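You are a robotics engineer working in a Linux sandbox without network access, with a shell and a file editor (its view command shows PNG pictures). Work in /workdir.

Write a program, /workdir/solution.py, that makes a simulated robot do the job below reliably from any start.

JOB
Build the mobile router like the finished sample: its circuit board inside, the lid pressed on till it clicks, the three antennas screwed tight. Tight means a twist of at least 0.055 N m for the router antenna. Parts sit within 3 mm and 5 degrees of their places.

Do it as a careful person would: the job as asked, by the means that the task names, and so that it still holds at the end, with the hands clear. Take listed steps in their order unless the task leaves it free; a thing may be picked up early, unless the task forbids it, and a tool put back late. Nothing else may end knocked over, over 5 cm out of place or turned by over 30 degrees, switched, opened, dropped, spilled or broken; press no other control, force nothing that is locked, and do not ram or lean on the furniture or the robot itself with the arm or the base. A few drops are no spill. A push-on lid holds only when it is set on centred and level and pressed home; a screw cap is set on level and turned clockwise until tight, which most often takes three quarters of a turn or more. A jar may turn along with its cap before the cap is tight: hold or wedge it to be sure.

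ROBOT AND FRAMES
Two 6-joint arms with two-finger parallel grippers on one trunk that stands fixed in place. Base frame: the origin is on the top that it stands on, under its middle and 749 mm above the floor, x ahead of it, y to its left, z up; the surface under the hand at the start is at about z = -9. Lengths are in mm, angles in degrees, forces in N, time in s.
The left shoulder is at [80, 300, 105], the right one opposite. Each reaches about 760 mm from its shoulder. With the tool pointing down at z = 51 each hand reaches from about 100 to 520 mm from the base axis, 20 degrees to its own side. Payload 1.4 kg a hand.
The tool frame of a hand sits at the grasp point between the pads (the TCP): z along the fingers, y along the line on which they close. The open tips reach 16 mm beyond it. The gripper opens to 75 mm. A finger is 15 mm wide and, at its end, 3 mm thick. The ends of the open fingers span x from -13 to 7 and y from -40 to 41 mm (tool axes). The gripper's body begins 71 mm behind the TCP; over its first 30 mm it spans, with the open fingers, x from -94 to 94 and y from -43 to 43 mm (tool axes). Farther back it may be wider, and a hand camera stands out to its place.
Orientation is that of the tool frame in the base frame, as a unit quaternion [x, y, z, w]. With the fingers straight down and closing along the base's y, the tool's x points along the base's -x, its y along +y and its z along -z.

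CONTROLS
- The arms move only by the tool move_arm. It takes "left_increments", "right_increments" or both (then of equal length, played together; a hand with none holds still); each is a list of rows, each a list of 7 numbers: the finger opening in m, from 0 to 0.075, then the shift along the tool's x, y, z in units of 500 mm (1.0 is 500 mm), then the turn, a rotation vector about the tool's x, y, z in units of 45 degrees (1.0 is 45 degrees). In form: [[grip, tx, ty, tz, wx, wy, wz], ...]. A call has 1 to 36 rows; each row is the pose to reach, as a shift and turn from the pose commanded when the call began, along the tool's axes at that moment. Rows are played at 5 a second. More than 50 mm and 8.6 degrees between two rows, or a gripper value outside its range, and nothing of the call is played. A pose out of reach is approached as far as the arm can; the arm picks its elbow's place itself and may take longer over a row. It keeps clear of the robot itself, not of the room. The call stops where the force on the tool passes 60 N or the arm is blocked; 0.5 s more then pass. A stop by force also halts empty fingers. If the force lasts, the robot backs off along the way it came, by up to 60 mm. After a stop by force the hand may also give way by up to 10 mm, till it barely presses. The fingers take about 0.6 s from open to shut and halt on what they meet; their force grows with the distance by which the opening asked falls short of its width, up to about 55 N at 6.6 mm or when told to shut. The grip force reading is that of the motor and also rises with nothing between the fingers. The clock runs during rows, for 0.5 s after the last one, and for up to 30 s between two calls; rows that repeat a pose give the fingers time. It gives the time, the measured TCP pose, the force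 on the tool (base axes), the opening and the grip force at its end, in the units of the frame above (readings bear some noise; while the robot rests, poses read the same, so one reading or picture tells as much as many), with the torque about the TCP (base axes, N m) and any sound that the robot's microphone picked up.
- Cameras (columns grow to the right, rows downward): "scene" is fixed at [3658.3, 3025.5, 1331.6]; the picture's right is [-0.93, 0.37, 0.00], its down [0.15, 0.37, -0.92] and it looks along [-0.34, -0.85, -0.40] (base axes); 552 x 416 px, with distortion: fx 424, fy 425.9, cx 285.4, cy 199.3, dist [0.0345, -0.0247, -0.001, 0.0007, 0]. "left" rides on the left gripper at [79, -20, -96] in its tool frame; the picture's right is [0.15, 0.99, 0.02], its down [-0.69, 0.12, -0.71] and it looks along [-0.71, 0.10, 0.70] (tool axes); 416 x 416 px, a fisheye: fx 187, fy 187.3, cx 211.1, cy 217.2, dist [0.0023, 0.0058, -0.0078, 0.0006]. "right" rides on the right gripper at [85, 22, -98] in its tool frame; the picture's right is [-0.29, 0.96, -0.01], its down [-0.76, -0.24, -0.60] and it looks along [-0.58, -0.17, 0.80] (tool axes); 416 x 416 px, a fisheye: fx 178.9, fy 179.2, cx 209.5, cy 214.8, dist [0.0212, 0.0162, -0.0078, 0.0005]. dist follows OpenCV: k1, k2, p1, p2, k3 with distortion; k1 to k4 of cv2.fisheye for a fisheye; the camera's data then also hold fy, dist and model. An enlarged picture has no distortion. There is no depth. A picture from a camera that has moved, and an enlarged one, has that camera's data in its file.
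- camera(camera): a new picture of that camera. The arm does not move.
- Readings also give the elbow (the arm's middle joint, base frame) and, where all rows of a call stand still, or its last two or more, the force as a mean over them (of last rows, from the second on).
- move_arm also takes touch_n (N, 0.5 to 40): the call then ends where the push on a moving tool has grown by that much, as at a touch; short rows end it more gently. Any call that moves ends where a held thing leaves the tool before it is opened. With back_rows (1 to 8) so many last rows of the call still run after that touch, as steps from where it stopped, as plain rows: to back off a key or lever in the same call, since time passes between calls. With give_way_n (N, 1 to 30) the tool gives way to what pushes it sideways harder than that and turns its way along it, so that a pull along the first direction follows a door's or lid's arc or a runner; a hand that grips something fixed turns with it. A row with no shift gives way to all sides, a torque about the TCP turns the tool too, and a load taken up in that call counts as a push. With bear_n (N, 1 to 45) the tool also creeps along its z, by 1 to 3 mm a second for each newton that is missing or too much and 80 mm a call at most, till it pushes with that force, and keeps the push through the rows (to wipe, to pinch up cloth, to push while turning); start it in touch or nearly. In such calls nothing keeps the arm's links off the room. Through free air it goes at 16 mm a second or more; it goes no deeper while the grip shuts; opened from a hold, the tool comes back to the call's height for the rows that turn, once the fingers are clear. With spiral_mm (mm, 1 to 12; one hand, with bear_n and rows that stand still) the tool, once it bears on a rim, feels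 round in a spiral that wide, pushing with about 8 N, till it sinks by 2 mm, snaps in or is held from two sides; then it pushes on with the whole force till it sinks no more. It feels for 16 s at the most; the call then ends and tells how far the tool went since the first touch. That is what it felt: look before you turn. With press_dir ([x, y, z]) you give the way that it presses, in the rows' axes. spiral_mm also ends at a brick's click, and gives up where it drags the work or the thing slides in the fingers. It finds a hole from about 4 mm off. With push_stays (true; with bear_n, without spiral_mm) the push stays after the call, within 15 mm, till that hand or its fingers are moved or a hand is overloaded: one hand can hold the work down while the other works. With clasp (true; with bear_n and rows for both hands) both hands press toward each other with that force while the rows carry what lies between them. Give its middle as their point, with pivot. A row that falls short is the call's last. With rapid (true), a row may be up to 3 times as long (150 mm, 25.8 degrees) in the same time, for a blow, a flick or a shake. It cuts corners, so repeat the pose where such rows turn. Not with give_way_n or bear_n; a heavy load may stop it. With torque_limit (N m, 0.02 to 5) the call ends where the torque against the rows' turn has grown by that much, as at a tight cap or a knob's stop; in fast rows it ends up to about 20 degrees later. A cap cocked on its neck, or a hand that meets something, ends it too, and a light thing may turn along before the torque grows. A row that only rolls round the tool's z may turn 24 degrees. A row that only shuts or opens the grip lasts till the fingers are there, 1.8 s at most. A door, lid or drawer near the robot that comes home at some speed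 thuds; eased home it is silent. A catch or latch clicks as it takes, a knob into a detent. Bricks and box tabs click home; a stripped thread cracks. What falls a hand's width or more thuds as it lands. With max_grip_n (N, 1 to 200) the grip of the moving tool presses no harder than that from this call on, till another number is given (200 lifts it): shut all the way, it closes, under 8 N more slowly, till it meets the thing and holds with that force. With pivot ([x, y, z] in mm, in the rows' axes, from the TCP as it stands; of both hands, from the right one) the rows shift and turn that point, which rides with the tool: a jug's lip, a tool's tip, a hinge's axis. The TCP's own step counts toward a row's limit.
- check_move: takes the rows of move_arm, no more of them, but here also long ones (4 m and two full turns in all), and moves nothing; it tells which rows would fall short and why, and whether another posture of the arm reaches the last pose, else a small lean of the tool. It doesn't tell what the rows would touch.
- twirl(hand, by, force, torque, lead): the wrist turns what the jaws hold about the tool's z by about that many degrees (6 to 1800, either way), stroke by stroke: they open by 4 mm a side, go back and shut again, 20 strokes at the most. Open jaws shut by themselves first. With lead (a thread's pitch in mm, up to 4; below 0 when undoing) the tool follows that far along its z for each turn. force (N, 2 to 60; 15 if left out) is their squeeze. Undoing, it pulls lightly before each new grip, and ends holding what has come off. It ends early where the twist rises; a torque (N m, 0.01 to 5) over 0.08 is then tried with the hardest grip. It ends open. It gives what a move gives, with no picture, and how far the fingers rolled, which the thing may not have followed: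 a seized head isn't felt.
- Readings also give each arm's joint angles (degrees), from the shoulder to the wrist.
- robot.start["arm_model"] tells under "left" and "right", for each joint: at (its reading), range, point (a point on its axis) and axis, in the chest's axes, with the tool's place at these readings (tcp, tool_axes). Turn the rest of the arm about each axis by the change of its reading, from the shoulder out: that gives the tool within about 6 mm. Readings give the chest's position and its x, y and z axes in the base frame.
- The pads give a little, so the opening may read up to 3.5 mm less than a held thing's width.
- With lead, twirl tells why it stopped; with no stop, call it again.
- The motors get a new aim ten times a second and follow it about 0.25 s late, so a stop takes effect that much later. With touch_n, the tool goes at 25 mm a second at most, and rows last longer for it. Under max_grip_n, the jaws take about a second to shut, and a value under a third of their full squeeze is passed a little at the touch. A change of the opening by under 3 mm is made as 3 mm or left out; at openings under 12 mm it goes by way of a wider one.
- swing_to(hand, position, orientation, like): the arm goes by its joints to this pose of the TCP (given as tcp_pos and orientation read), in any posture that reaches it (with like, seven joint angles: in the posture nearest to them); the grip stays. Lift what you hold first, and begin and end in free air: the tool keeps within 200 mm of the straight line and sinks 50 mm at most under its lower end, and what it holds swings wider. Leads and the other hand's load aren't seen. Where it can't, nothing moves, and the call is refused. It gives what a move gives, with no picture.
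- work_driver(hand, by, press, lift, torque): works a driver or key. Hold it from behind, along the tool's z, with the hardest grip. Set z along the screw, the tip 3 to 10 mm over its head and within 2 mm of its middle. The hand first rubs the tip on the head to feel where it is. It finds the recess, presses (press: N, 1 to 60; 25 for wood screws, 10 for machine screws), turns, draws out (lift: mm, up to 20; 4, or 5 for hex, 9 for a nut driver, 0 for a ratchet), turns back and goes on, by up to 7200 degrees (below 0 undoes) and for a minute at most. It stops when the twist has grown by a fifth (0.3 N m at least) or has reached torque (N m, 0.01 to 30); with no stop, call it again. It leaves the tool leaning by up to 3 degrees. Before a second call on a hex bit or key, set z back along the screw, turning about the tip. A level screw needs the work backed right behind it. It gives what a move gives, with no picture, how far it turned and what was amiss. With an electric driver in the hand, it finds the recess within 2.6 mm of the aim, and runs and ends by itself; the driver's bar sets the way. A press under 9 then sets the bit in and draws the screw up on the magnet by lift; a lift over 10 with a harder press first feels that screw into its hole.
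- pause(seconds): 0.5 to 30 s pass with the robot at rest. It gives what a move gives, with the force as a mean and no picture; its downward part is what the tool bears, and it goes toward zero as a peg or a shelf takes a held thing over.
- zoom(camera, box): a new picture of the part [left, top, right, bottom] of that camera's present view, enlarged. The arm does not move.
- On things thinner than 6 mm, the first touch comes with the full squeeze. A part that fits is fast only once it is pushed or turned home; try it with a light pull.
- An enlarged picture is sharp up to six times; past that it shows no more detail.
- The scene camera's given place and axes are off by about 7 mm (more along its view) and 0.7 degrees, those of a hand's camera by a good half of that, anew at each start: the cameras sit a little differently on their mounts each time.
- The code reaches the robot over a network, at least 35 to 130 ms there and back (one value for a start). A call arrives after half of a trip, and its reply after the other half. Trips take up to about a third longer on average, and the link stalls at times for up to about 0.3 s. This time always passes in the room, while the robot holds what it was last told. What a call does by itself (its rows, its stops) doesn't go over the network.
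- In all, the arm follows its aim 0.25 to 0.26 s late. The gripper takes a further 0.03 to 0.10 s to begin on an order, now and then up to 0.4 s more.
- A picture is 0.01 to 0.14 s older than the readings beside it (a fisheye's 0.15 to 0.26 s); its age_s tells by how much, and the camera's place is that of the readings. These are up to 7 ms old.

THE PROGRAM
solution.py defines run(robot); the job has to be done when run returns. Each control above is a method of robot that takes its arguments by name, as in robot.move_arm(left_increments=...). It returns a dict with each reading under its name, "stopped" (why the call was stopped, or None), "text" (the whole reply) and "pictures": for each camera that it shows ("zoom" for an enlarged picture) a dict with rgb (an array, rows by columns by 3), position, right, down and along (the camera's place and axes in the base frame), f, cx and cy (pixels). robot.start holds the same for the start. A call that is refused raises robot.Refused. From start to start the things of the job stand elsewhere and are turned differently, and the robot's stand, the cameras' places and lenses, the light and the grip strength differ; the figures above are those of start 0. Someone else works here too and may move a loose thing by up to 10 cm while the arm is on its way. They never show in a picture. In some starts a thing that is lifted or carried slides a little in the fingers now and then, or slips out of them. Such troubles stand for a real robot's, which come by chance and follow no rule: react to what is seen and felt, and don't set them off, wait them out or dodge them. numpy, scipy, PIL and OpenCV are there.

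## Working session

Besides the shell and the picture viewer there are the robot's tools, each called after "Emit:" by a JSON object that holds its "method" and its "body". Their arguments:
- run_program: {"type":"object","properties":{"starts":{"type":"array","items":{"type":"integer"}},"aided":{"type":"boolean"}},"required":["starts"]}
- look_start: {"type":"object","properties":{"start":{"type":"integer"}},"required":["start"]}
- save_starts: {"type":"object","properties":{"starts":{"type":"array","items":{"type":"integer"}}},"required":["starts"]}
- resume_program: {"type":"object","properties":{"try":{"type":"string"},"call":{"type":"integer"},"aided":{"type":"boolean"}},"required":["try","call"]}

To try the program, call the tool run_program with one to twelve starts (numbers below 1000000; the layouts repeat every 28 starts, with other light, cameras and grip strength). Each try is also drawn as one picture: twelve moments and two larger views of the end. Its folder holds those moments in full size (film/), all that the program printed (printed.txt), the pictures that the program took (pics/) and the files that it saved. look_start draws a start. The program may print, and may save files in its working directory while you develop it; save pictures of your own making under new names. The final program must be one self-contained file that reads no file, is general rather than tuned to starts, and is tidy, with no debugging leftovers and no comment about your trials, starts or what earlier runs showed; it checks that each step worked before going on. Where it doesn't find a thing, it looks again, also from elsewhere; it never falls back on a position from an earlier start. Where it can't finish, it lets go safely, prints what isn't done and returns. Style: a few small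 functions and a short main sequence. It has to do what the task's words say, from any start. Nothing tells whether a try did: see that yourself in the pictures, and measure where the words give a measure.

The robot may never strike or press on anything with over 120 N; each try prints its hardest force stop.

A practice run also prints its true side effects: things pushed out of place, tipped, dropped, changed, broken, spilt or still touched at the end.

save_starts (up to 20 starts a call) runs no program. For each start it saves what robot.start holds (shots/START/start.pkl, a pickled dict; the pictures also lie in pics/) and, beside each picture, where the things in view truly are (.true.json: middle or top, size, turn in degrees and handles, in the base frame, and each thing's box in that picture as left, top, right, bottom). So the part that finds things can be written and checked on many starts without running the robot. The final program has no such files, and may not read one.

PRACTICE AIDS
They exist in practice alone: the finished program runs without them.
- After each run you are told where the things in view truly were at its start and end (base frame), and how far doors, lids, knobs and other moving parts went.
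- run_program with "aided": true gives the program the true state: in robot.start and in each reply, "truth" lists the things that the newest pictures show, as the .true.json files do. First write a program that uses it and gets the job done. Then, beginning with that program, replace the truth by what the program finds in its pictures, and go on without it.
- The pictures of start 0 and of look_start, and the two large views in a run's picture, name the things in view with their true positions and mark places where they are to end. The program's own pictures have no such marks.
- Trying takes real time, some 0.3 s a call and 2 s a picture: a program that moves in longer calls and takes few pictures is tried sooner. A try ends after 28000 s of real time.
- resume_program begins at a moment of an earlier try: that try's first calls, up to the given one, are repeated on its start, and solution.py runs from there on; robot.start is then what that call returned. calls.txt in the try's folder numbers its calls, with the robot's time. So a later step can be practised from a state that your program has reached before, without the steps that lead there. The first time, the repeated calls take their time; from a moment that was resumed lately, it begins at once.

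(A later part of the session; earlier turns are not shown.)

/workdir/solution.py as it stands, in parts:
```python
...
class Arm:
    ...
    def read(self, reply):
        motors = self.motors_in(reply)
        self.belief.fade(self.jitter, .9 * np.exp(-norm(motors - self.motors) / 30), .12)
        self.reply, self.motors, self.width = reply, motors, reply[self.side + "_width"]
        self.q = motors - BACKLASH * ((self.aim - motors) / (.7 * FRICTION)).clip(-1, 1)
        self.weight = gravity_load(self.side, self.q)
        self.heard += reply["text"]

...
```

Emit:
{"method": "resume_program", "body": {"try": "043_start59", "call": 140}}

```text
start 59: the program ran to its end; ended at 121 s after 8 calls; force stops 0; side effects: none; picture: runs/045_start59/film.png
truly, at the start (base frame, mm): router circuit board middle [269.0, 58.0, 6.0], turned 50.0 degrees; router lid middle [335.0, -229.0, 6.0], turned 140.0 degrees; router antenna middle [303.0, 312.0, 43.0], turned 30.0 degrees; router antenna middle [318.0, 269.0, 43.0], turned 162.0 degrees; router antenna middle [334.0, 226.0, 43.0], turned 159.0 degrees; antenna holder middle [318.0, 269.0, 9.0], turned -70.0 degrees
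truly, at the end (base frame, mm): router bottom shell middle [129.0, 92.0, 17.0], turned 54.0 degrees; router circuit board middle [129.0, 93.0, 12.0], turned 54.0 degrees; router lid middle [335.0, -229.0, 6.0], turned 140.0 degrees; antenna holder middle [318.0, 269.0, 9.0], turned -70.0 degrees
left [-83.  -6.  99.  82.   3.  40.] [107.  77. 172.]
right [-25. -34. 116.  84.  -0.  -0.] [ 168. -351.  171.]
```

```bash
cd /workdir && cat tools/mk.sh && ls src && wc -l src/*.py && sh tools/mk.sh && python3 -c "import ast;ast.parse(open('solution.py').read())" && tail -60 solution.py
```

```text
cd /workdir; cat src/*.py $@ dev/log.py > solution.py; python3 -m py_compile solution.py
10_geometry.py
20_shapes.py
30_fitting.py
40_belief.py
50_arm.py
60_bench.py
70_moving.py
80_handling.py
90_job.py
92_antennas.py
95_main.py
  142 src/10_geometry.py
  121 src/20_shapes.py
  159 src/30_fitting.py
   57 src/40_belief.py
  208 src/50_arm.py
  207 src/60_bench.py
  141 src/70_moving.py
  236 src/80_handling.py
  142 src/90_job.py
  140 src/92_antennas.py
  101 src/95_main.py
 1654 total
def _look(s,arm,thing,*a,**k):
    _LAST[0]=None;before=s.belief.x[thing.state].copy();ok=_look0(s,arm,thing,*a,**k);r=_LAST[0];x=s.belief.x
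    _OBS.append(dict(n=_N[0],side=arm.side,q=arm.q.copy(),motors=arm.motors.copy(),aim=arm.aim.copy(),thing=thing.name,fit=tuple(r),ok=ok,mount=arm.mount,bracket=x[arm.bracket].copy(),load=bool(arm.load)))
    log('look',arm.side[0],thing.name,ok,f'{r.score:.2f}/{r.points:.0f}',x[thing.state].round().astype(int),'d',(x[thing.state]-before).round(1));return ok
Bench.look=_look
_up0=Belief.update
def _up(s,predict,found,*a,**k):
    e=twist(inv(found.pose)@predict(s.x));ok=_up0(s,predict,found,*a,**k)
    if not ok: log('  surprise',e)
    return ok
Belief.update=_up
_me0=Bench.measure
def _me(s,arm,shape,place,*a,**k):
    r=_me0(s,arm,shape,place,*a,**k);log(f'measure {r[1]:.2f}',twist(inv(place)@r[0]).round(1));return r
Bench.measure=_me
def _wrap(name,info=lambda *a,**k:''):
    f=globals()[name]
    @functools.wraps(f)
    def g(*a,**k):
        log('>>',name,info(*a,**k))
        b=next((x for x in a if isinstance(x,Bench)),None)
        if b: _ST.append((name,_N[0],b.belief.x.copy(),b.belief.covariance.copy()))
        if name in('insert_board','tighten'): log(*[f'{t.name} {b.belief.x[t.state].round().astype(int)}' for t in b.things],'scale',b.belief.x[:2])
        try: return f(*a,**k)
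        except Trouble as e:
            if not hasattr(e,'told'): log('TROUBLE',e);e.told=1
            raise
    globals()[name]=g
_names=lambda *a,**k:[getattr(x,'name',getattr(x,'side',None)) for x in a if isinstance(x,(Thing,Arm))]
for _n in ('insert_board','lay_lid_on','pick','set_down','lower_onto_studs','press_lid','make_room_to_screw','pull_antenna','set_antenna','tighten','recover','trace_antenna','put_aside','withdraw','lies_on_router','stands_at','pick_up_stray','touch'):
    if _n in globals(): _wrap(_n,_names)
_al0=align
def align(arm,goal,point,tol,*a):
    n=_N[0];ok=_al0(arm,goal,point,tol,*a);log('aligned',tol,'calls',_N[0]-n,twist(inv(goal()@point)@arm.tool()@point).round(1));return ok
_dip0=Arm.dip
def _dip(s,d,n):
    T=s.tool();_dip0(s,d,n);log(f'dip {d:.1f}',((s.tool()-T)@s.hold)[:3,3].round(1),s.reply[s.side+'_force'])
Arm.dip=_dip
_wind0=Arm.wind;_TW=[]
def _wind(s,t,n):
    r=_wind0(s,t,n);_TW.append(round(r*100));return r
Arm.wind=_wind
_stroke0=stroke
def stroke(*a):
    _TW.clear();r=_stroke0(*a);log('stroke',a[1].side[0],r,*_TW);return r
_ramp0=Arm.ramp
def _ramp(s,aim,rows):
    _ramp0(s,aim,rows)
    if rows==2: log('press',s.reply[s.side+'_force'],s.tool()[:3,3].round(1))
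Arm.ramp=_ramp
def truth(name):
    for t in _TRUTH.get(name,[]): log('  TRUTH',name,t['centre'],t['yaw'],t['tilt'],t['foot_top_z'])
_run0=run
def run(robot):
    t=_time.process_time()
    try: _run0(_Robot(robot))
    except Exception as e:
        import traceback;log(traceback.format_exc());print('CRASH',repr(e)[:200])
    finally:
        log('cpu',_time.process_time()-t);pickle.dump(dict(st=_ST,obs=_OBS,mov=_MOV,truth=_TRUTH,fits=_FITS,pics={n:{k:v for k,v in p.items() if k!='rgb'} for n,p in _PICS.items()}),open('log.pkl','wb'))
```

Emit:
{"method": "run_program", "body": {"starts": [59,70]}}

```text
start 59: the program ran to its end; ended at 989 s after 862 calls; force stops 0; side effects: none; picture: runs/046_start59/film.png
truly, at the start (base frame, mm): router circuit board middle [269.0, 58.0, 6.0], turned 50.0 degrees; router lid middle [335.0, -229.0, 6.0], turned 140.0 degrees; router antenna middle [303.0, 312.0, 43.0], turned 30.0 degrees; router antenna middle [318.0, 269.0, 43.0], turned 162.0 degrees; router antenna middle [334.0, 226.0, 43.0], turned 159.0 degrees; antenna holder middle [318.0, 269.0, 9.0], turned -70.0 degrees
truly, at the end (base frame, mm): router bottom shell middle [189.0, 128.0, 17.0], turned -62.0 degrees; router circuit board middle [189.0, 128.0, 12.0], turned -61.0 degrees; router lid middle [189.0, 128.0, 19.0], turned -62.0 degrees; router antenna middle [181.0, 173.0, 70.0], turned 45.0 degrees; router antenna middle [222.0, 97.0, 70.0], turned -89.0 degrees; router antenna middle [202.0, 135.0, 70.0], turned -49.0 degrees; antenna holder middle [318.0, 271.0, 9.0], turned -70.0 degrees
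lay_lid_on: the left arm stopped: out of reach
The router is built.

start 70: the program ran to its end; ended at 992 s after 752 calls; force stops 0; side effects: none; picture: runs/046_start70/film.png
truly, at the start (base frame, mm): router bottom shell middle [245.0, -64.0, 19.0], turned 135.0 degrees; router circuit board middle [295.0, -306.0, 8.0], turned 5.0 degrees; router lid middle [438.0, -32.0, 8.0], turned 119.0 degrees; antenna holder middle [205.0, 104.0, 11.0], turned -69.0 degrees
truly, at the end (base frame, mm): router bottom shell middle [311.0, 62.0, 19.0], turned 41.0 degrees; router circuit board middle [311.0, 62.0, 14.0], turned 42.0 degrees; router lid middle [311.0, 62.0, 20.0], turned 42.0 degrees; router antenna middle [271.0, 45.0, 70.0], turned -88.0 degrees; router antenna middle [302.0, 72.0, 70.0], turned -165.0 degrees; router antenna middle [332.0, 99.0, 70.0], turned -102.0 degrees; antenna holder middle [204.0, 103.0, 11.0], turned -70.0 degrees
The router is built.
```

```bash
cd /workdir && cat src/10_geometry.py src/20_shapes.py src/30_fitting.py src/40_belief.py
```

```text
"""Builds the mobile router: board into the shell, lid pressed on, three antennas screwed tight.

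Parts are found by fitting outline models to the hand cameras' pictures. The same fits calibrate
the arms, whose readings are off by several degrees. Lengths are in mm, angles in degrees.
"""
import copy
import functools
import itertools
import re
from collections import namedtuple

import cv2
import numpy as np
from numpy.linalg import inv, norm, solve
from scipy.linalg import block_diag
from scipy.spatial import ConvexHull
from scipy.spatial.transform import Rotation


class Trouble(Exception):
    """A step did not work."""


# ---------------------------------------------------------------- poses (4 x 4 matrices)

def pose(rotation=np.eye(3), position=(0, 0, 0)):
    matrix = np.eye(4)
    matrix[:3, :3], matrix[:3, 3] = rotation, position
    return matrix


def shift(x=0., y=0., z=0.):
    return pose(position=(x, y, z))


def turn(axis, angle):
    i, j = {"x": (1, 2), "y": (2, 0), "z": (0, 1)}[axis]
    matrix, cos, sin = np.eye(4), np.cos(np.radians(angle)), np.sin(np.radians(angle))
    matrix[i, i], matrix[i, j], matrix[j, i], matrix[j, j] = cos, -sin, sin, cos
    return matrix


def from_twist(vector):
    return pose(cv2.Rodrigues(np.radians(np.array(vector[3:], float)))[0], vector[:3])


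def twist(matrix):
    """Shift and rotation vector of a pose."""
    return np.r_[matrix[:3, 3], Rotation.from_matrix(matrix[:3, :3]).as_rotvec(degrees=True)]


def apply(matrix, points):
    return np.asarray(points, float) @ matrix[:3, :3].T + matrix[:3, 3]


def unit(vectors):
    return vectors / (norm(vectors, axis=-1, keepdims=True) + 1e-12)


def heading(vector):
    return np.degrees(np.arctan2(vector[1], vector[0]))


def around(radius, count):
    """So many level shifts of one length, evenly spread."""
    return [radius * turn("z", 360 * k / count)[:3, 0] for k in range(count)]


def flat(x, y, z, yaw):
    return shift(x, y, z) @ turn("z", yaw)


def rigid(matrix):
    """A pose without the scale that it may carry."""
    return pose(unit(matrix[:3, :3]), matrix[:3, 3])


def derivative(function, x, indices=None):
    """Numerical Jacobian; columns other than indices stay zero."""
    base, steps = function(x), np.eye(len(x)) * 1e-3
    columns = np.zeros((len(base), len(x)))
    for i in range(len(x)) if indices is None else indices:
        columns[:, i] = (function(x + steps[i]) - base) / 1e-3
    return columns


DOWN = turn("y", 180)


# ---------------------------------------------------------------- arm kinematics
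# Joints: swing, shoulder, elbow, wrist pitch, wrist lean, roll.

SHOULDER = {"left": np.array([60., 300, 105]), "right": np.array([60., -300, 105])}
JOINT_MIN = np.array([-140, -50, 22, -85, -85, -114])
JOINT_MAX = np.array([140, 110, 165, 86, 85, 114])
FRICTION = np.array([.54, 1.02, .94, .65, .68, .6])  # how far a moving joint trails its command
BIAS = np.array([0, -.16, -.12, -.07, 0, 0])
BACKLASH = np.array([.18, .07, .03, .08, .1, .06])
STIFFNESS = np.array([1.45, 1.45, 1.45, .17, .17, .17])  # N m a degree
IDLE_TWIST = .09  # N m that a freely rolling wrist seems to meet
ROW_UNITS = np.array([500, 500, 500, 45, 45, 45])
TIPS = shift(z=16)


def links(side, q):
    """The poses of the upper arm, the forearm's end, the wrist and the tool."""
    upper = pose(position=SHOULDER[side]) @ turn("z", q[0]) @ shift(20) @ turn("y", q[1])
    fore = upper @ shift(z=264) @ turn("y", q[2]) @ shift(-60, 0, 245)
    wrist = fore @ turn("y", q[3]) @ shift(z=74)
    return upper, fore, wrist, wrist @ turn("x", q[4]) @ turn("z", q[5]) @ shift(44, 0, 166.2)


def forward(side, q):
    return links(side, q)[-1]


def inverse(side, tool):
    wrist = apply(tool, [-44, 0, -166.2]) - SHOULDER[side]
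    swing = heading(wrist)
    r = DOWN @ turn("z", -swing) @ tool
    pitch, roll = 180 + heading((r[2, 2], r[0, 2])), heading((r[1, 1], r[1, 0]))
    out, _, up = apply(turn("z", -swing), wrist) - apply(turn("y", pitch), [0, 0, 74]) - [20, 0, 0]
    span, upper, fore = np.hypot(out, up), 264, np.hypot(60, 245)
    cosines = [(span**2 + upper**2 - fore**2) / (2 * upper * span),
               (span**2 - upper**2 - fore**2) / (2 * upper * fore)]
    rise, bend = np.degrees(np.arccos(np.clip(cosines, -1, 1)))
    shoulder, elbow = heading((up, out)) - rise, bend + heading((245, 60))
    return np.array([swing, shoulder, elbow, pitch - shoulder - elbow, -np.degrees(np.arcsin(r[1, 2])), roll])


def friction(start, end):
    return FRICTION * ((end - start) / .15).clip(-1, 1)


def gravity_load(side, q):
    """Rough torque (N m) that the arm's own weight puts on each joint."""
    upper, fore, wrist = np.radians(np.cumsum(q[1:4]))
    hand = apply(turn("z", -q[0]) @ shift(*-SHOULDER[side]) @ forward(side, q), [-30, 0, -120])
    elbow, forearm = 264 * np.sin(upper), 245 * np.sin(fore) - 60 * np.cos(fore)
    beyond = 1.2 * (hand[0] - 20 - elbow - forearm)
    moments = [0, beyond + 2.2 * forearm + 3.4 * elbow, beyond + 2.2 * forearm, beyond, -1.2 * hand[1] * np.cos(wrist), 0]
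    return 9.81e-3 * np.array(moments)


# ---------------------------------------------------------------- outline models

class Shape:
    """Points on a solid's edges, and its convex pieces, which hide what lies behind them."""

    def __init__(self, edges=(), hulls=()):
        self.edges = np.reshape(edges, (-1, 5, 3))  # point, direction, two face normals, colour key
        self.hulls = list(hulls)

    def __add__(self, other):
        return Shape(np.r_[self.edges, other.edges], self.hulls + other.hulls)

    def moved(self, matrix):
        edges = self.edges.copy()
        edges[:, 0], edges[:, 1:4] = apply(matrix, edges[:, 0]), unit(edges[:, 1:4] @ matrix[:3, :3].T)
        hulls = [planes @ inv(matrix) for planes in self.hulls]
        return Shape(edges, [planes / norm(planes[:, :3], axis=1, keepdims=True) for planes in hulls])


def joined(shapes):
    return sum(shapes, Shape())


def rectangle(x, y, length, width, z):
    return np.array([[x + a * length / 2, y + b * width / 2, z] for a, b in ((-1, -1), (1, -1), (1, 1), (-1, 1))])


def loft(rings, key, hole=False, solid=True, gap=3.):
    """The solid (or the hole) between stacked polygons, with an edge point every gap mm."""
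    rings = np.array(rings, float)
    following = np.roll(rings, -1, 1)
    sides = unit(np.cross(following[:-1] - rings[:-1], rings[1:] - rings[:-1])) * (-1 if hole else 1)
    top = np.broadcast_to([0., 0, 1], rings[:1].shape)
    faces = np.r_[-top, sides, top]
    segments = [(rings[i, j], following[i, j], faces[i, j], faces[i + 1, j]) for i, j in np.ndindex(rings.shape[:2])]
    segments += [(rings[i, j], rings[i + 1, j], sides[i, j - 1], sides[i, j]) for i, j in np.ndindex(sides.shape[:2])
                 if rings[i + 1, j, 2] - rings[i, j, 2] > gap]
    edges = []
    for a, b, first, second in segments:
        count = max(1, int(norm(b - a) / gap))
        edges += [(a + (b - a) * (k + .5) / count, unit(b - a), first, second, key) for k in range(count)]
    if hole or not solid:
        return Shape(edges)
    return Shape(edges, [np.unique(ConvexHull(rings.reshape(-1, 3)).equations.round(4), axis=0)])


def box(x, y, length, width, low, high, key, **options):
    return loft([rectangle(x, y, length, width, z) for z in (low, high)], key, **options)


def mark(x, y, length, width, z, key, **options):
    return box(x, y, length, width, z, z + .01, key, solid=False, **options)


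def rod(x, y, profile, key, corners=16, **options):
    angles = np.arange(corners) * 2 * np.pi / corners
    rings = [np.c_[x + radius * np.cos(angles), y + radius * np.sin(angles), [z] * corners] for radius, z in profile]
    return loft(rings, key, **options)


# Colour keys: weights on log RGB that come out higher inside an edge than outside it.
LIGHT, GREEN, GREY = np.array([.2, .35, .45]), np.array([-1., 1, 0]), np.array([-1, .3, .7])
BRASS, WOOD, BLACK = np.array([.8, .5, -1]), np.array([.3, .4, .3]), np.array([-1.2, 0, .7])

STUDS = [(-42, 14), (0, 14), (42, 14)]
SOCKETS = [(-45, 0), (0, 0), (45, 0)]
SHELL = mark(0, 0, 124, 58, 12, GREY + .3 * LIGHT) + mark(0, 0, 118.2, 52, 12, -LIGHT)
PINS = joined(rod(x, y, [(3, 6), (3, 37.2), (2, 39)], BRASS) for x, y in STUDS)
BOARD = joined([box(0, 0, 112, 46, 0, 1.8, GREEN), box(0, -8, 28, 22, 1.8, 17, .5 * LIGHT - .7 * GREEN),
                box(-39, -8, 22, 20, 1.8, 5.5, -GREEN)]
               + [rod(x, y, [(4, 0), (4, 1.8)], GREEN, 12, hole=True) for x, y in STUDS]
               + [box(x, y, 9, 7, 1.8, 3.3, (.2, -1, 0)) for x in (28.6, 43.6) for y in (-2.5, -14.5)])
LID = joined([box(0, 0, 124, 58, 0, 18, LIGHT)]
             + [rod(x, y, [(4, 14.2), (4, 18)], LIGHT, 12, hole=True) for x, y in STUDS]
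             + [mark(15 + 5 * i, -12, 2, 18, 18, -LIGHT, gap=6) for i in range(8)]
             + [mark(x, -18, 4, 4, 18, (-1, .3, 0), gap=2) for x in (-50, -41, -32)])
HOLDER = box(0, 0, 130, 40, 0, 24, WOOD)
ANTENNA = joined([rod(0, 0, [(6.97, 0), (6.97, 11)], BRASS, 24),
                  rod(0, 0, [(6.97, 11), (6.97, 70.6), (5.5, 81), (4.7, 82)], BLACK, 24, gap=5)])
SIGN = joined([box(0, 0, 322, 112, 0, 5, GREY, gap=8),
               box(0, 0, 434, 3, -153, 153, LIGHT, gap=16).moved(shift(0, 5, 231) @ turn("x", 12))]
              + [rod(x, -6, [(6, 5), (6, 231)], BLACK - LIGHT, 4, gap=8) for x in (-121, 121)])


def space(x, y, z, gap=999):
    """A box to keep clear of, given by its extent along each axis."""
    return box(np.mean(x), np.mean(y), np.ptp(x), np.ptp(y), *z, LIGHT, gap=gap)


SIGN_SPACE = joined([space((-165, 165), (-60, 60), (0, 6)), space((-230, 230), (-36, 60), (0, 400)),
                     space((-480, 480), (60, 400), (0, 160))])
FIXTURES = joined([rod(0, 0, [(50, -10), (50, 45)], LIGHT), space((-18, 18), (-18, 18), (45, 700))]
                  + [space((24, 96), (y - 100, y + 100), (-10, 20)) for y in (-300, 300)]
                  + [rod(60, y, [(45, 20), (45, 150)], LIGHT, gap=999) for y in (-300, 300)])


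def finger(sign):
    sections = (-40, 7, -53, 2.5, 19.6), (-11.5, 7, -28.8, .75, 7.7), (0, 6.8, -18.5, 0, 5.7), (16, 6.9, -4, -.1, 2.9)
    shape = loft([rectangle((front + back) / 2, sign * (inner + outer) / 2, front - back, outer - inner, z)
                  for z, front, back, inner, outer in sections], (-1, 0, .9), gap=1.5)
    return Shape(shape.edges[shape.edges[:, 0, 2] > -39.9], shape.hulls)


FINGERS = {sign: finger(sign) for sign in (-1, 1)}


def fingers(opening):
    return joined(shape.moved(shift(y=sign * opening / 2)) for sign, shape in FINGERS.items())


def antennas(places, z):
    return joined(ANTENNA.moved(shift(x, y, z)) for x, y in places)


LYING = shift(-41, 0, 7) @ turn("y", 90)  # an antenna that has fallen over
PALM = box(-55, 0, 80, 120, -140, -62, LIGHT)
BOARD_SEAT, LID_SEAT, ANTENNA_SEAT, SOCKET_SEAT, STUD_TOP = 6, 12, 30, 4, 39
PLINTH = Shape(hulls=space((-73, 73), (-46, 38), (-25, 0)).hulls)
SAMPLE = LID.moved(shift(z=LID_SEAT)) + antennas(STUDS, ANTENNA_SEAT) + PLINTH


# ---------------------------------------------------------------- fitting outlines to pictures

Fit = namedtuple("Fit", "pose score points covariance")


def project(picture, points):
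    """Pixels of points given in the camera's frame."""
    focal, centre = np.array([picture["f"], picture.get("fy", picture["f"])]), (picture["cx"], picture["cy"])
    if picture.get("model") != "fisheye":
        return centre + focal * points[..., :2] / points[..., 2:].clip(1)
    radius = norm(points[..., :2], axis=-1, keepdims=True) + 1e-9
    angle = np.arctan2(radius, points[..., 2:]).clip(0, 1.4)
    return centre + focal * points[..., :2] / radius * angle * np.polyval([*picture["dist"][::-1], 1], angle**2)


def in_frame(picture, pixels):
    if picture.get("model") == "fisheye":
        return norm(pixels - 207.5, axis=-1) < 200
    return (abs(pixels - 207.5) < 203).all(-1)


def sample(image, pixels):
    pixels = pixels.astype("f4")
    return cv2.remap(image, pixels[..., 0], pixels[..., 1], cv2.INTER_LINEAR, borderMode=cv2.BORDER_REPLICATE)


def blank_out(picture, shape):
    """Takes a shape, given in the camera's frame, out of a picture."""
    outline = cv2.convexHull(project(picture, shape.edges[:, 0]).clip(-2000, 2000).astype("i4"))
    covered = cv2.fillConvexPoly(np.zeros(picture["soft"].shape[:2], "u1"), outline, 1)
    picture["soft"][cv2.dilate(covered, np.ones((3, 3))) > 0] = np.nan


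def hidden(points, eye, hulls):
    result = np.zeros(len(points), bool)
    for planes in hulls:
        rate = (eye - points) @ planes[:, :3].T + 1e-9
        crossing = -(points @ planes[:, :3].T + planes[:, 3] + .25) / rate
        result |= np.where(rate < 0, crossing, 0).max(1).clip(0) < np.where(rate > 0, crossing, 1).min(1)
    return result


class Outline:
    """What one picture should show of a shape at a given pose in the camera's frame."""

    def __init__(self, picture, shape, at, blockers=()):
        self.picture, self.at = picture, at
        eye, edges = inv(at)[:3, 3], shape.edges
        facing = np.einsum("nij,nj->ni", edges[:, 2:4], eye - edges[:, 0])
        edges = edges[facing.prod(1) < 0]
        edges = edges[~hidden(edges[:, 0], eye, shape.hulls)]
        points = apply(at, edges[:, 0])
        self.edges = edges[in_frame(picture, project(picture, points)) & ~hidden(points, np.zeros(3), blockers)]
        self.share = len(self.edges) / max(len(edges), 1)
        self.pixels = project(picture, apply(at, self.edges[:, 0]))
        self.along = unit(self.flow(self.edges[:, 1]))
        self.outward = self.along[:, ::-1] * [1, -1]
        self.outward *= np.sign((self.flow(self.edges[:, 2] + self.edges[:, 3]) * self.outward).sum(1))[:, None]
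        motions = [*np.eye(3), *(np.cross(np.radians(axis), self.edges[:, 0]) for axis in np.eye(3))]
        self.jacobian = np.stack([(self.flow(motion) * self.outward).sum(1) for motion in motions], 1)

    def flow(self, motion):
        return (project(self.picture, apply(self.at, self.edges[:, 0] + .01 * motion)) - self.pixels) * 100

    def profiles(self, reach):
        """Keyed contrast and plain sharpness across each edge point, out to reach pixels either way."""
        line = self.pixels[:, None] + np.arange(-reach - 2, reach + 3)[:, None] * self.outward[:, None]
        colour = np.mean([sample(self.picture["soft"], line + k * self.along[:, None]) for k in (-1, 0, 1)], 0)
        keyed = (np.log(colour + 12) * self.edges[:, None, 4]).sum(2)
        return np.nan_to_num([keyed[:, :-4] - keyed[:, 4:], norm(colour[:, 1:-3] - colour[:, 3:-1], axis=2)])

    def offsets(self, reach):
        """How far out the picture has each edge point, and how clear it is (0 to 1)."""
        contrast, sharpness = self.profiles(reach + 1)
        before, here, after = sharpness[:, :-2], sharpness[:, 1:-1], sharpness[:, 2:]
        contrast = np.where((here >= before) & (here > after), contrast[:, 1:-1], 0).clip(0)
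        steps = np.arange(-reach, reach + 1)
        best = np.arange(len(here)), ((contrast * here)**.33 * np.exp(-.5 * (steps / reach)**2)).argmax(1)
        fraction = (before - after)[best] / ((before - 2 * here + after)[best] - 1e-9)
        return steps[best[1]] + fraction.clip(-1, 1) / 2, ((contrast[best] - .04) / .1).clip(0, 1)


def sweep(picture, shape, at, spans, blockers=()):
    """The best pose on a grid that spans so much either way in each of the six freedoms."""
    outline = Outline(picture, shape, at, blockers)
    if len(outline.edges) < 12:
        return at
    axes = [np.linspace(-span, span, 2 * int(span / step) + 1) if span >= step else [0]
            for span, step in zip(spans, (1.5, 1.5, 4, 3, 3, 2))]
    grid = np.stack(np.meshgrid(*axes), -1).reshape(-1, 6)
    every = 2 + len(outline.edges) // 200
    rates = outline.jacobian[::every].T
    reach = int((np.array(spans) @ abs(rates)).max()) + 2
    width = 2 * int(abs(outline.jacobian[:, :2]).mean() * 1.5) + 3
    contrast = outline.profiles(reach)[0][::every].clip(0, .25)
    contrast = cv2.blur(cv2.dilate(contrast, np.ones((1, width))), (width, 1))
    scores = [contrast[np.arange(len(contrast)), (part @ rates + reach + .5).astype(int)].sum(1)
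              for part in np.array_split(grid, 1 + len(grid) // 5000)]
    return at @ from_twist(grid[np.concatenate(scores).argmax()])


def fit(picture, shape, at, doubt, blockers=(), reaches=(10, 8, 6, 4, 3, 2, 2)):
    """Draws a shape onto the picture's edges; doubt is how far off it may be in each freedom."""
    start, prior = at, np.diag(1 / np.square(doubt))
    for reach in reaches:
        outline = Outline(picture, shape, at, blockers)
        if len(outline.edges) < 12:
            return Fit(start, 0., 0, inv(prior))
        (offsets, clarity), jacobian, step = outline.offsets(reach), outline.jacobian, np.zeros(6)
        pull = prior @ twist(inv(at) @ start)
        for spread in reach * np.array([.44, .44, .22, .22, .22, .22]):
            weight = clarity / (1 + ((offsets - jacobian @ step) / spread)**2)**2 / (8 * spread**2)
            information = jacobian.T @ (jacobian * weight[:, None]) + prior
            step = solve(information, jacobian.T @ (weight * offsets) + pull)
        at = at @ from_twist(step)
    matched = clarity * (abs(offsets - jacobian @ step) < np.clip(.4 * picture["f"] / norm(at[:3, 3]), 1.2, 2))
    return Fit(at, matched.mean(), matched.sum(), inv(information - .95 * prior))


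def best_fit(fits):
    return max(fits, key=lambda found: found.score)


def rocked(picture, shape, found, blockers, gain=.04):
    """A fit made anew from other tilts, if that gains enough: a narrow thing's outline may lock on tilted."""
    starts = [found.pose @ shift(z=12) @ turn("x", angle) @ shift(z=-12) for angle in (-7, 7)]
    other = best_fit(fit(picture, shape, start, (6, 6, 7, 3.5, 3.5, 4), blockers, (6, 4, 3, 2, 2)) for start in starts)
    return other if other.score > found.score + gain else found


def rectangles(views, face, table):
    """The likeliest places of a level rectangle, whose face gives length, width, height and key."""
    (length, width, height, key), cell = face, 3.
    x, y = np.mgrid[-60:750:cell, -570:570:cell]
    slopes = []
    for picture, camera in views:
        pixels = project(picture, apply(inv(camera), np.stack([x, y, np.full(x.shape, table + height)], -1)))
        keyed = cv2.GaussianBlur(np.log(sample(picture["soft"], pixels) + 12) @ np.float32(key), (0, 0), 1.1)
        seen = in_frame(picture, pixels) & (np.hypot(x - camera[0, 3], y - camera[1, 3]) < 330 + length)
        slopes.append(np.stack(np.gradient(np.where(seen, keyed, np.nan)), -1).clip(-.1, .1))
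    slope = np.nansum(slopes, 0) / np.isfinite(slopes).sum(0).clip(1 + len(views) // 4).astype("f4")
    yaws, scores = np.arange(0, 180, 930 / max(length, 124)), []
    for yaw in yaws:
        sides = []
        for quarter, (out, along) in enumerate([(length, width), (width, length)] * 2):
            axes = turn("z", yaw + 90 * quarter)[:2, :2].astype("f4")
            edge = (slope @ -axes[:, 0]).clip(-.02, .08)
            probes = [axes @ (out / 2, along * share) / cell for share in np.linspace(-.42, .42, int(along / 12))]
            sides.append(sum(np.roll(edge, -probe.round().astype(int), (0, 1)) for probe in probes) / len(probes))
        scores.append(np.mean(sides, 0) + .5 * np.min(sides, 0))
    best, places = np.max(scores, 0) * (x > 20), []
    for _ in range(3):
        peak = np.unravel_index(best.argmax(), best.shape)
        if best[peak] > .015:
            places.append(flat(x[peak], y[peak], table, yaws[np.argmax([score[peak] for score in scores])]))
        best[np.hypot(x - x[peak], y - y[peak]) < 35] = 0
    return [place @ turn("z", flip) for place in places for flip in (0, 180)]


# ---------------------------------------------------------------- what is known, and how well

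class Belief:
    """A Kalman filter over the arms' errors, the parts' places and size, and the table's height."""

    def __init__(self):
        self.x, self.covariance = np.zeros(0), np.zeros((0, 0))
        self.scale, self.table = self.add([1, -4.5], [.04, 4])

    def add(self, means, doubts):
        self.x = np.r_[self.x, means]
        self.covariance = block_diag(self.covariance, np.diag(np.square(doubts)))
        return np.arange(len(self.x) - len(means), len(self.x))

    def loosen(self, indices, doubts):
        self.covariance[indices, indices] += np.square(doubts)

    def forget(self, indices, means, doubts):
        self.x[indices] = means
        self.covariance[indices] = self.covariance[:, indices] = 0
        self.loosen(indices, doubts)

    def fade(self, indices, share, doubt):
        """Keeps only a share of what was known about errors that wander within doubt."""
        self.x[indices] *= share
        self.covariance[indices] *= share
        self.covariance[:, indices] *= share
        self.loosen(indices, doubt * np.sqrt(1 - share**2))

    def doubt(self, predict):
        """How far off a predicted pose may be in each of its freedoms."""
        back = inv(predict(self.x))
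        jacobian = derivative(lambda x: twist(back @ predict(x)), self.x)
        return np.sqrt(np.diag(jacobian @ self.covariance @ jacobian.T))

    def update(self, predict, found, limit=40):
        """Takes in a fitted pose, unless it is too great a surprise."""
        back, x = inv(found.pose), self.x
        depth = np.r_[.004 * back[:3, 3], 0, 0, 0]
        noise = found.covariance / 2 + np.outer(depth, depth) + np.diag(np.square([.1, .1, .15, .2, .2, .12]))
        for _ in range(3):
            jacobian = derivative(lambda state: twist(back @ predict(state)), x)
            surprise = jacobian @ (x - self.x) - twist(back @ predict(x))
            weight = inv(jacobian @ self.covariance @ jacobian.T + noise)
            gain = self.covariance @ jacobian.T @ weight
            x = self.x + gain @ surprise
        if surprise @ weight @ surprise > limit:
            return False
        kept = np.eye(len(x)) - gain @ jacobian
        self.x, self.covariance = x, kept @ self.covariance @ kept.T + gain @ noise @ gain.T
        return True

    def sized(self, x=None):
        """The matrix that takes a part's model to its real size."""
        return pose(np.eye(3) * (self.x if x is None else x)[self.scale])
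```

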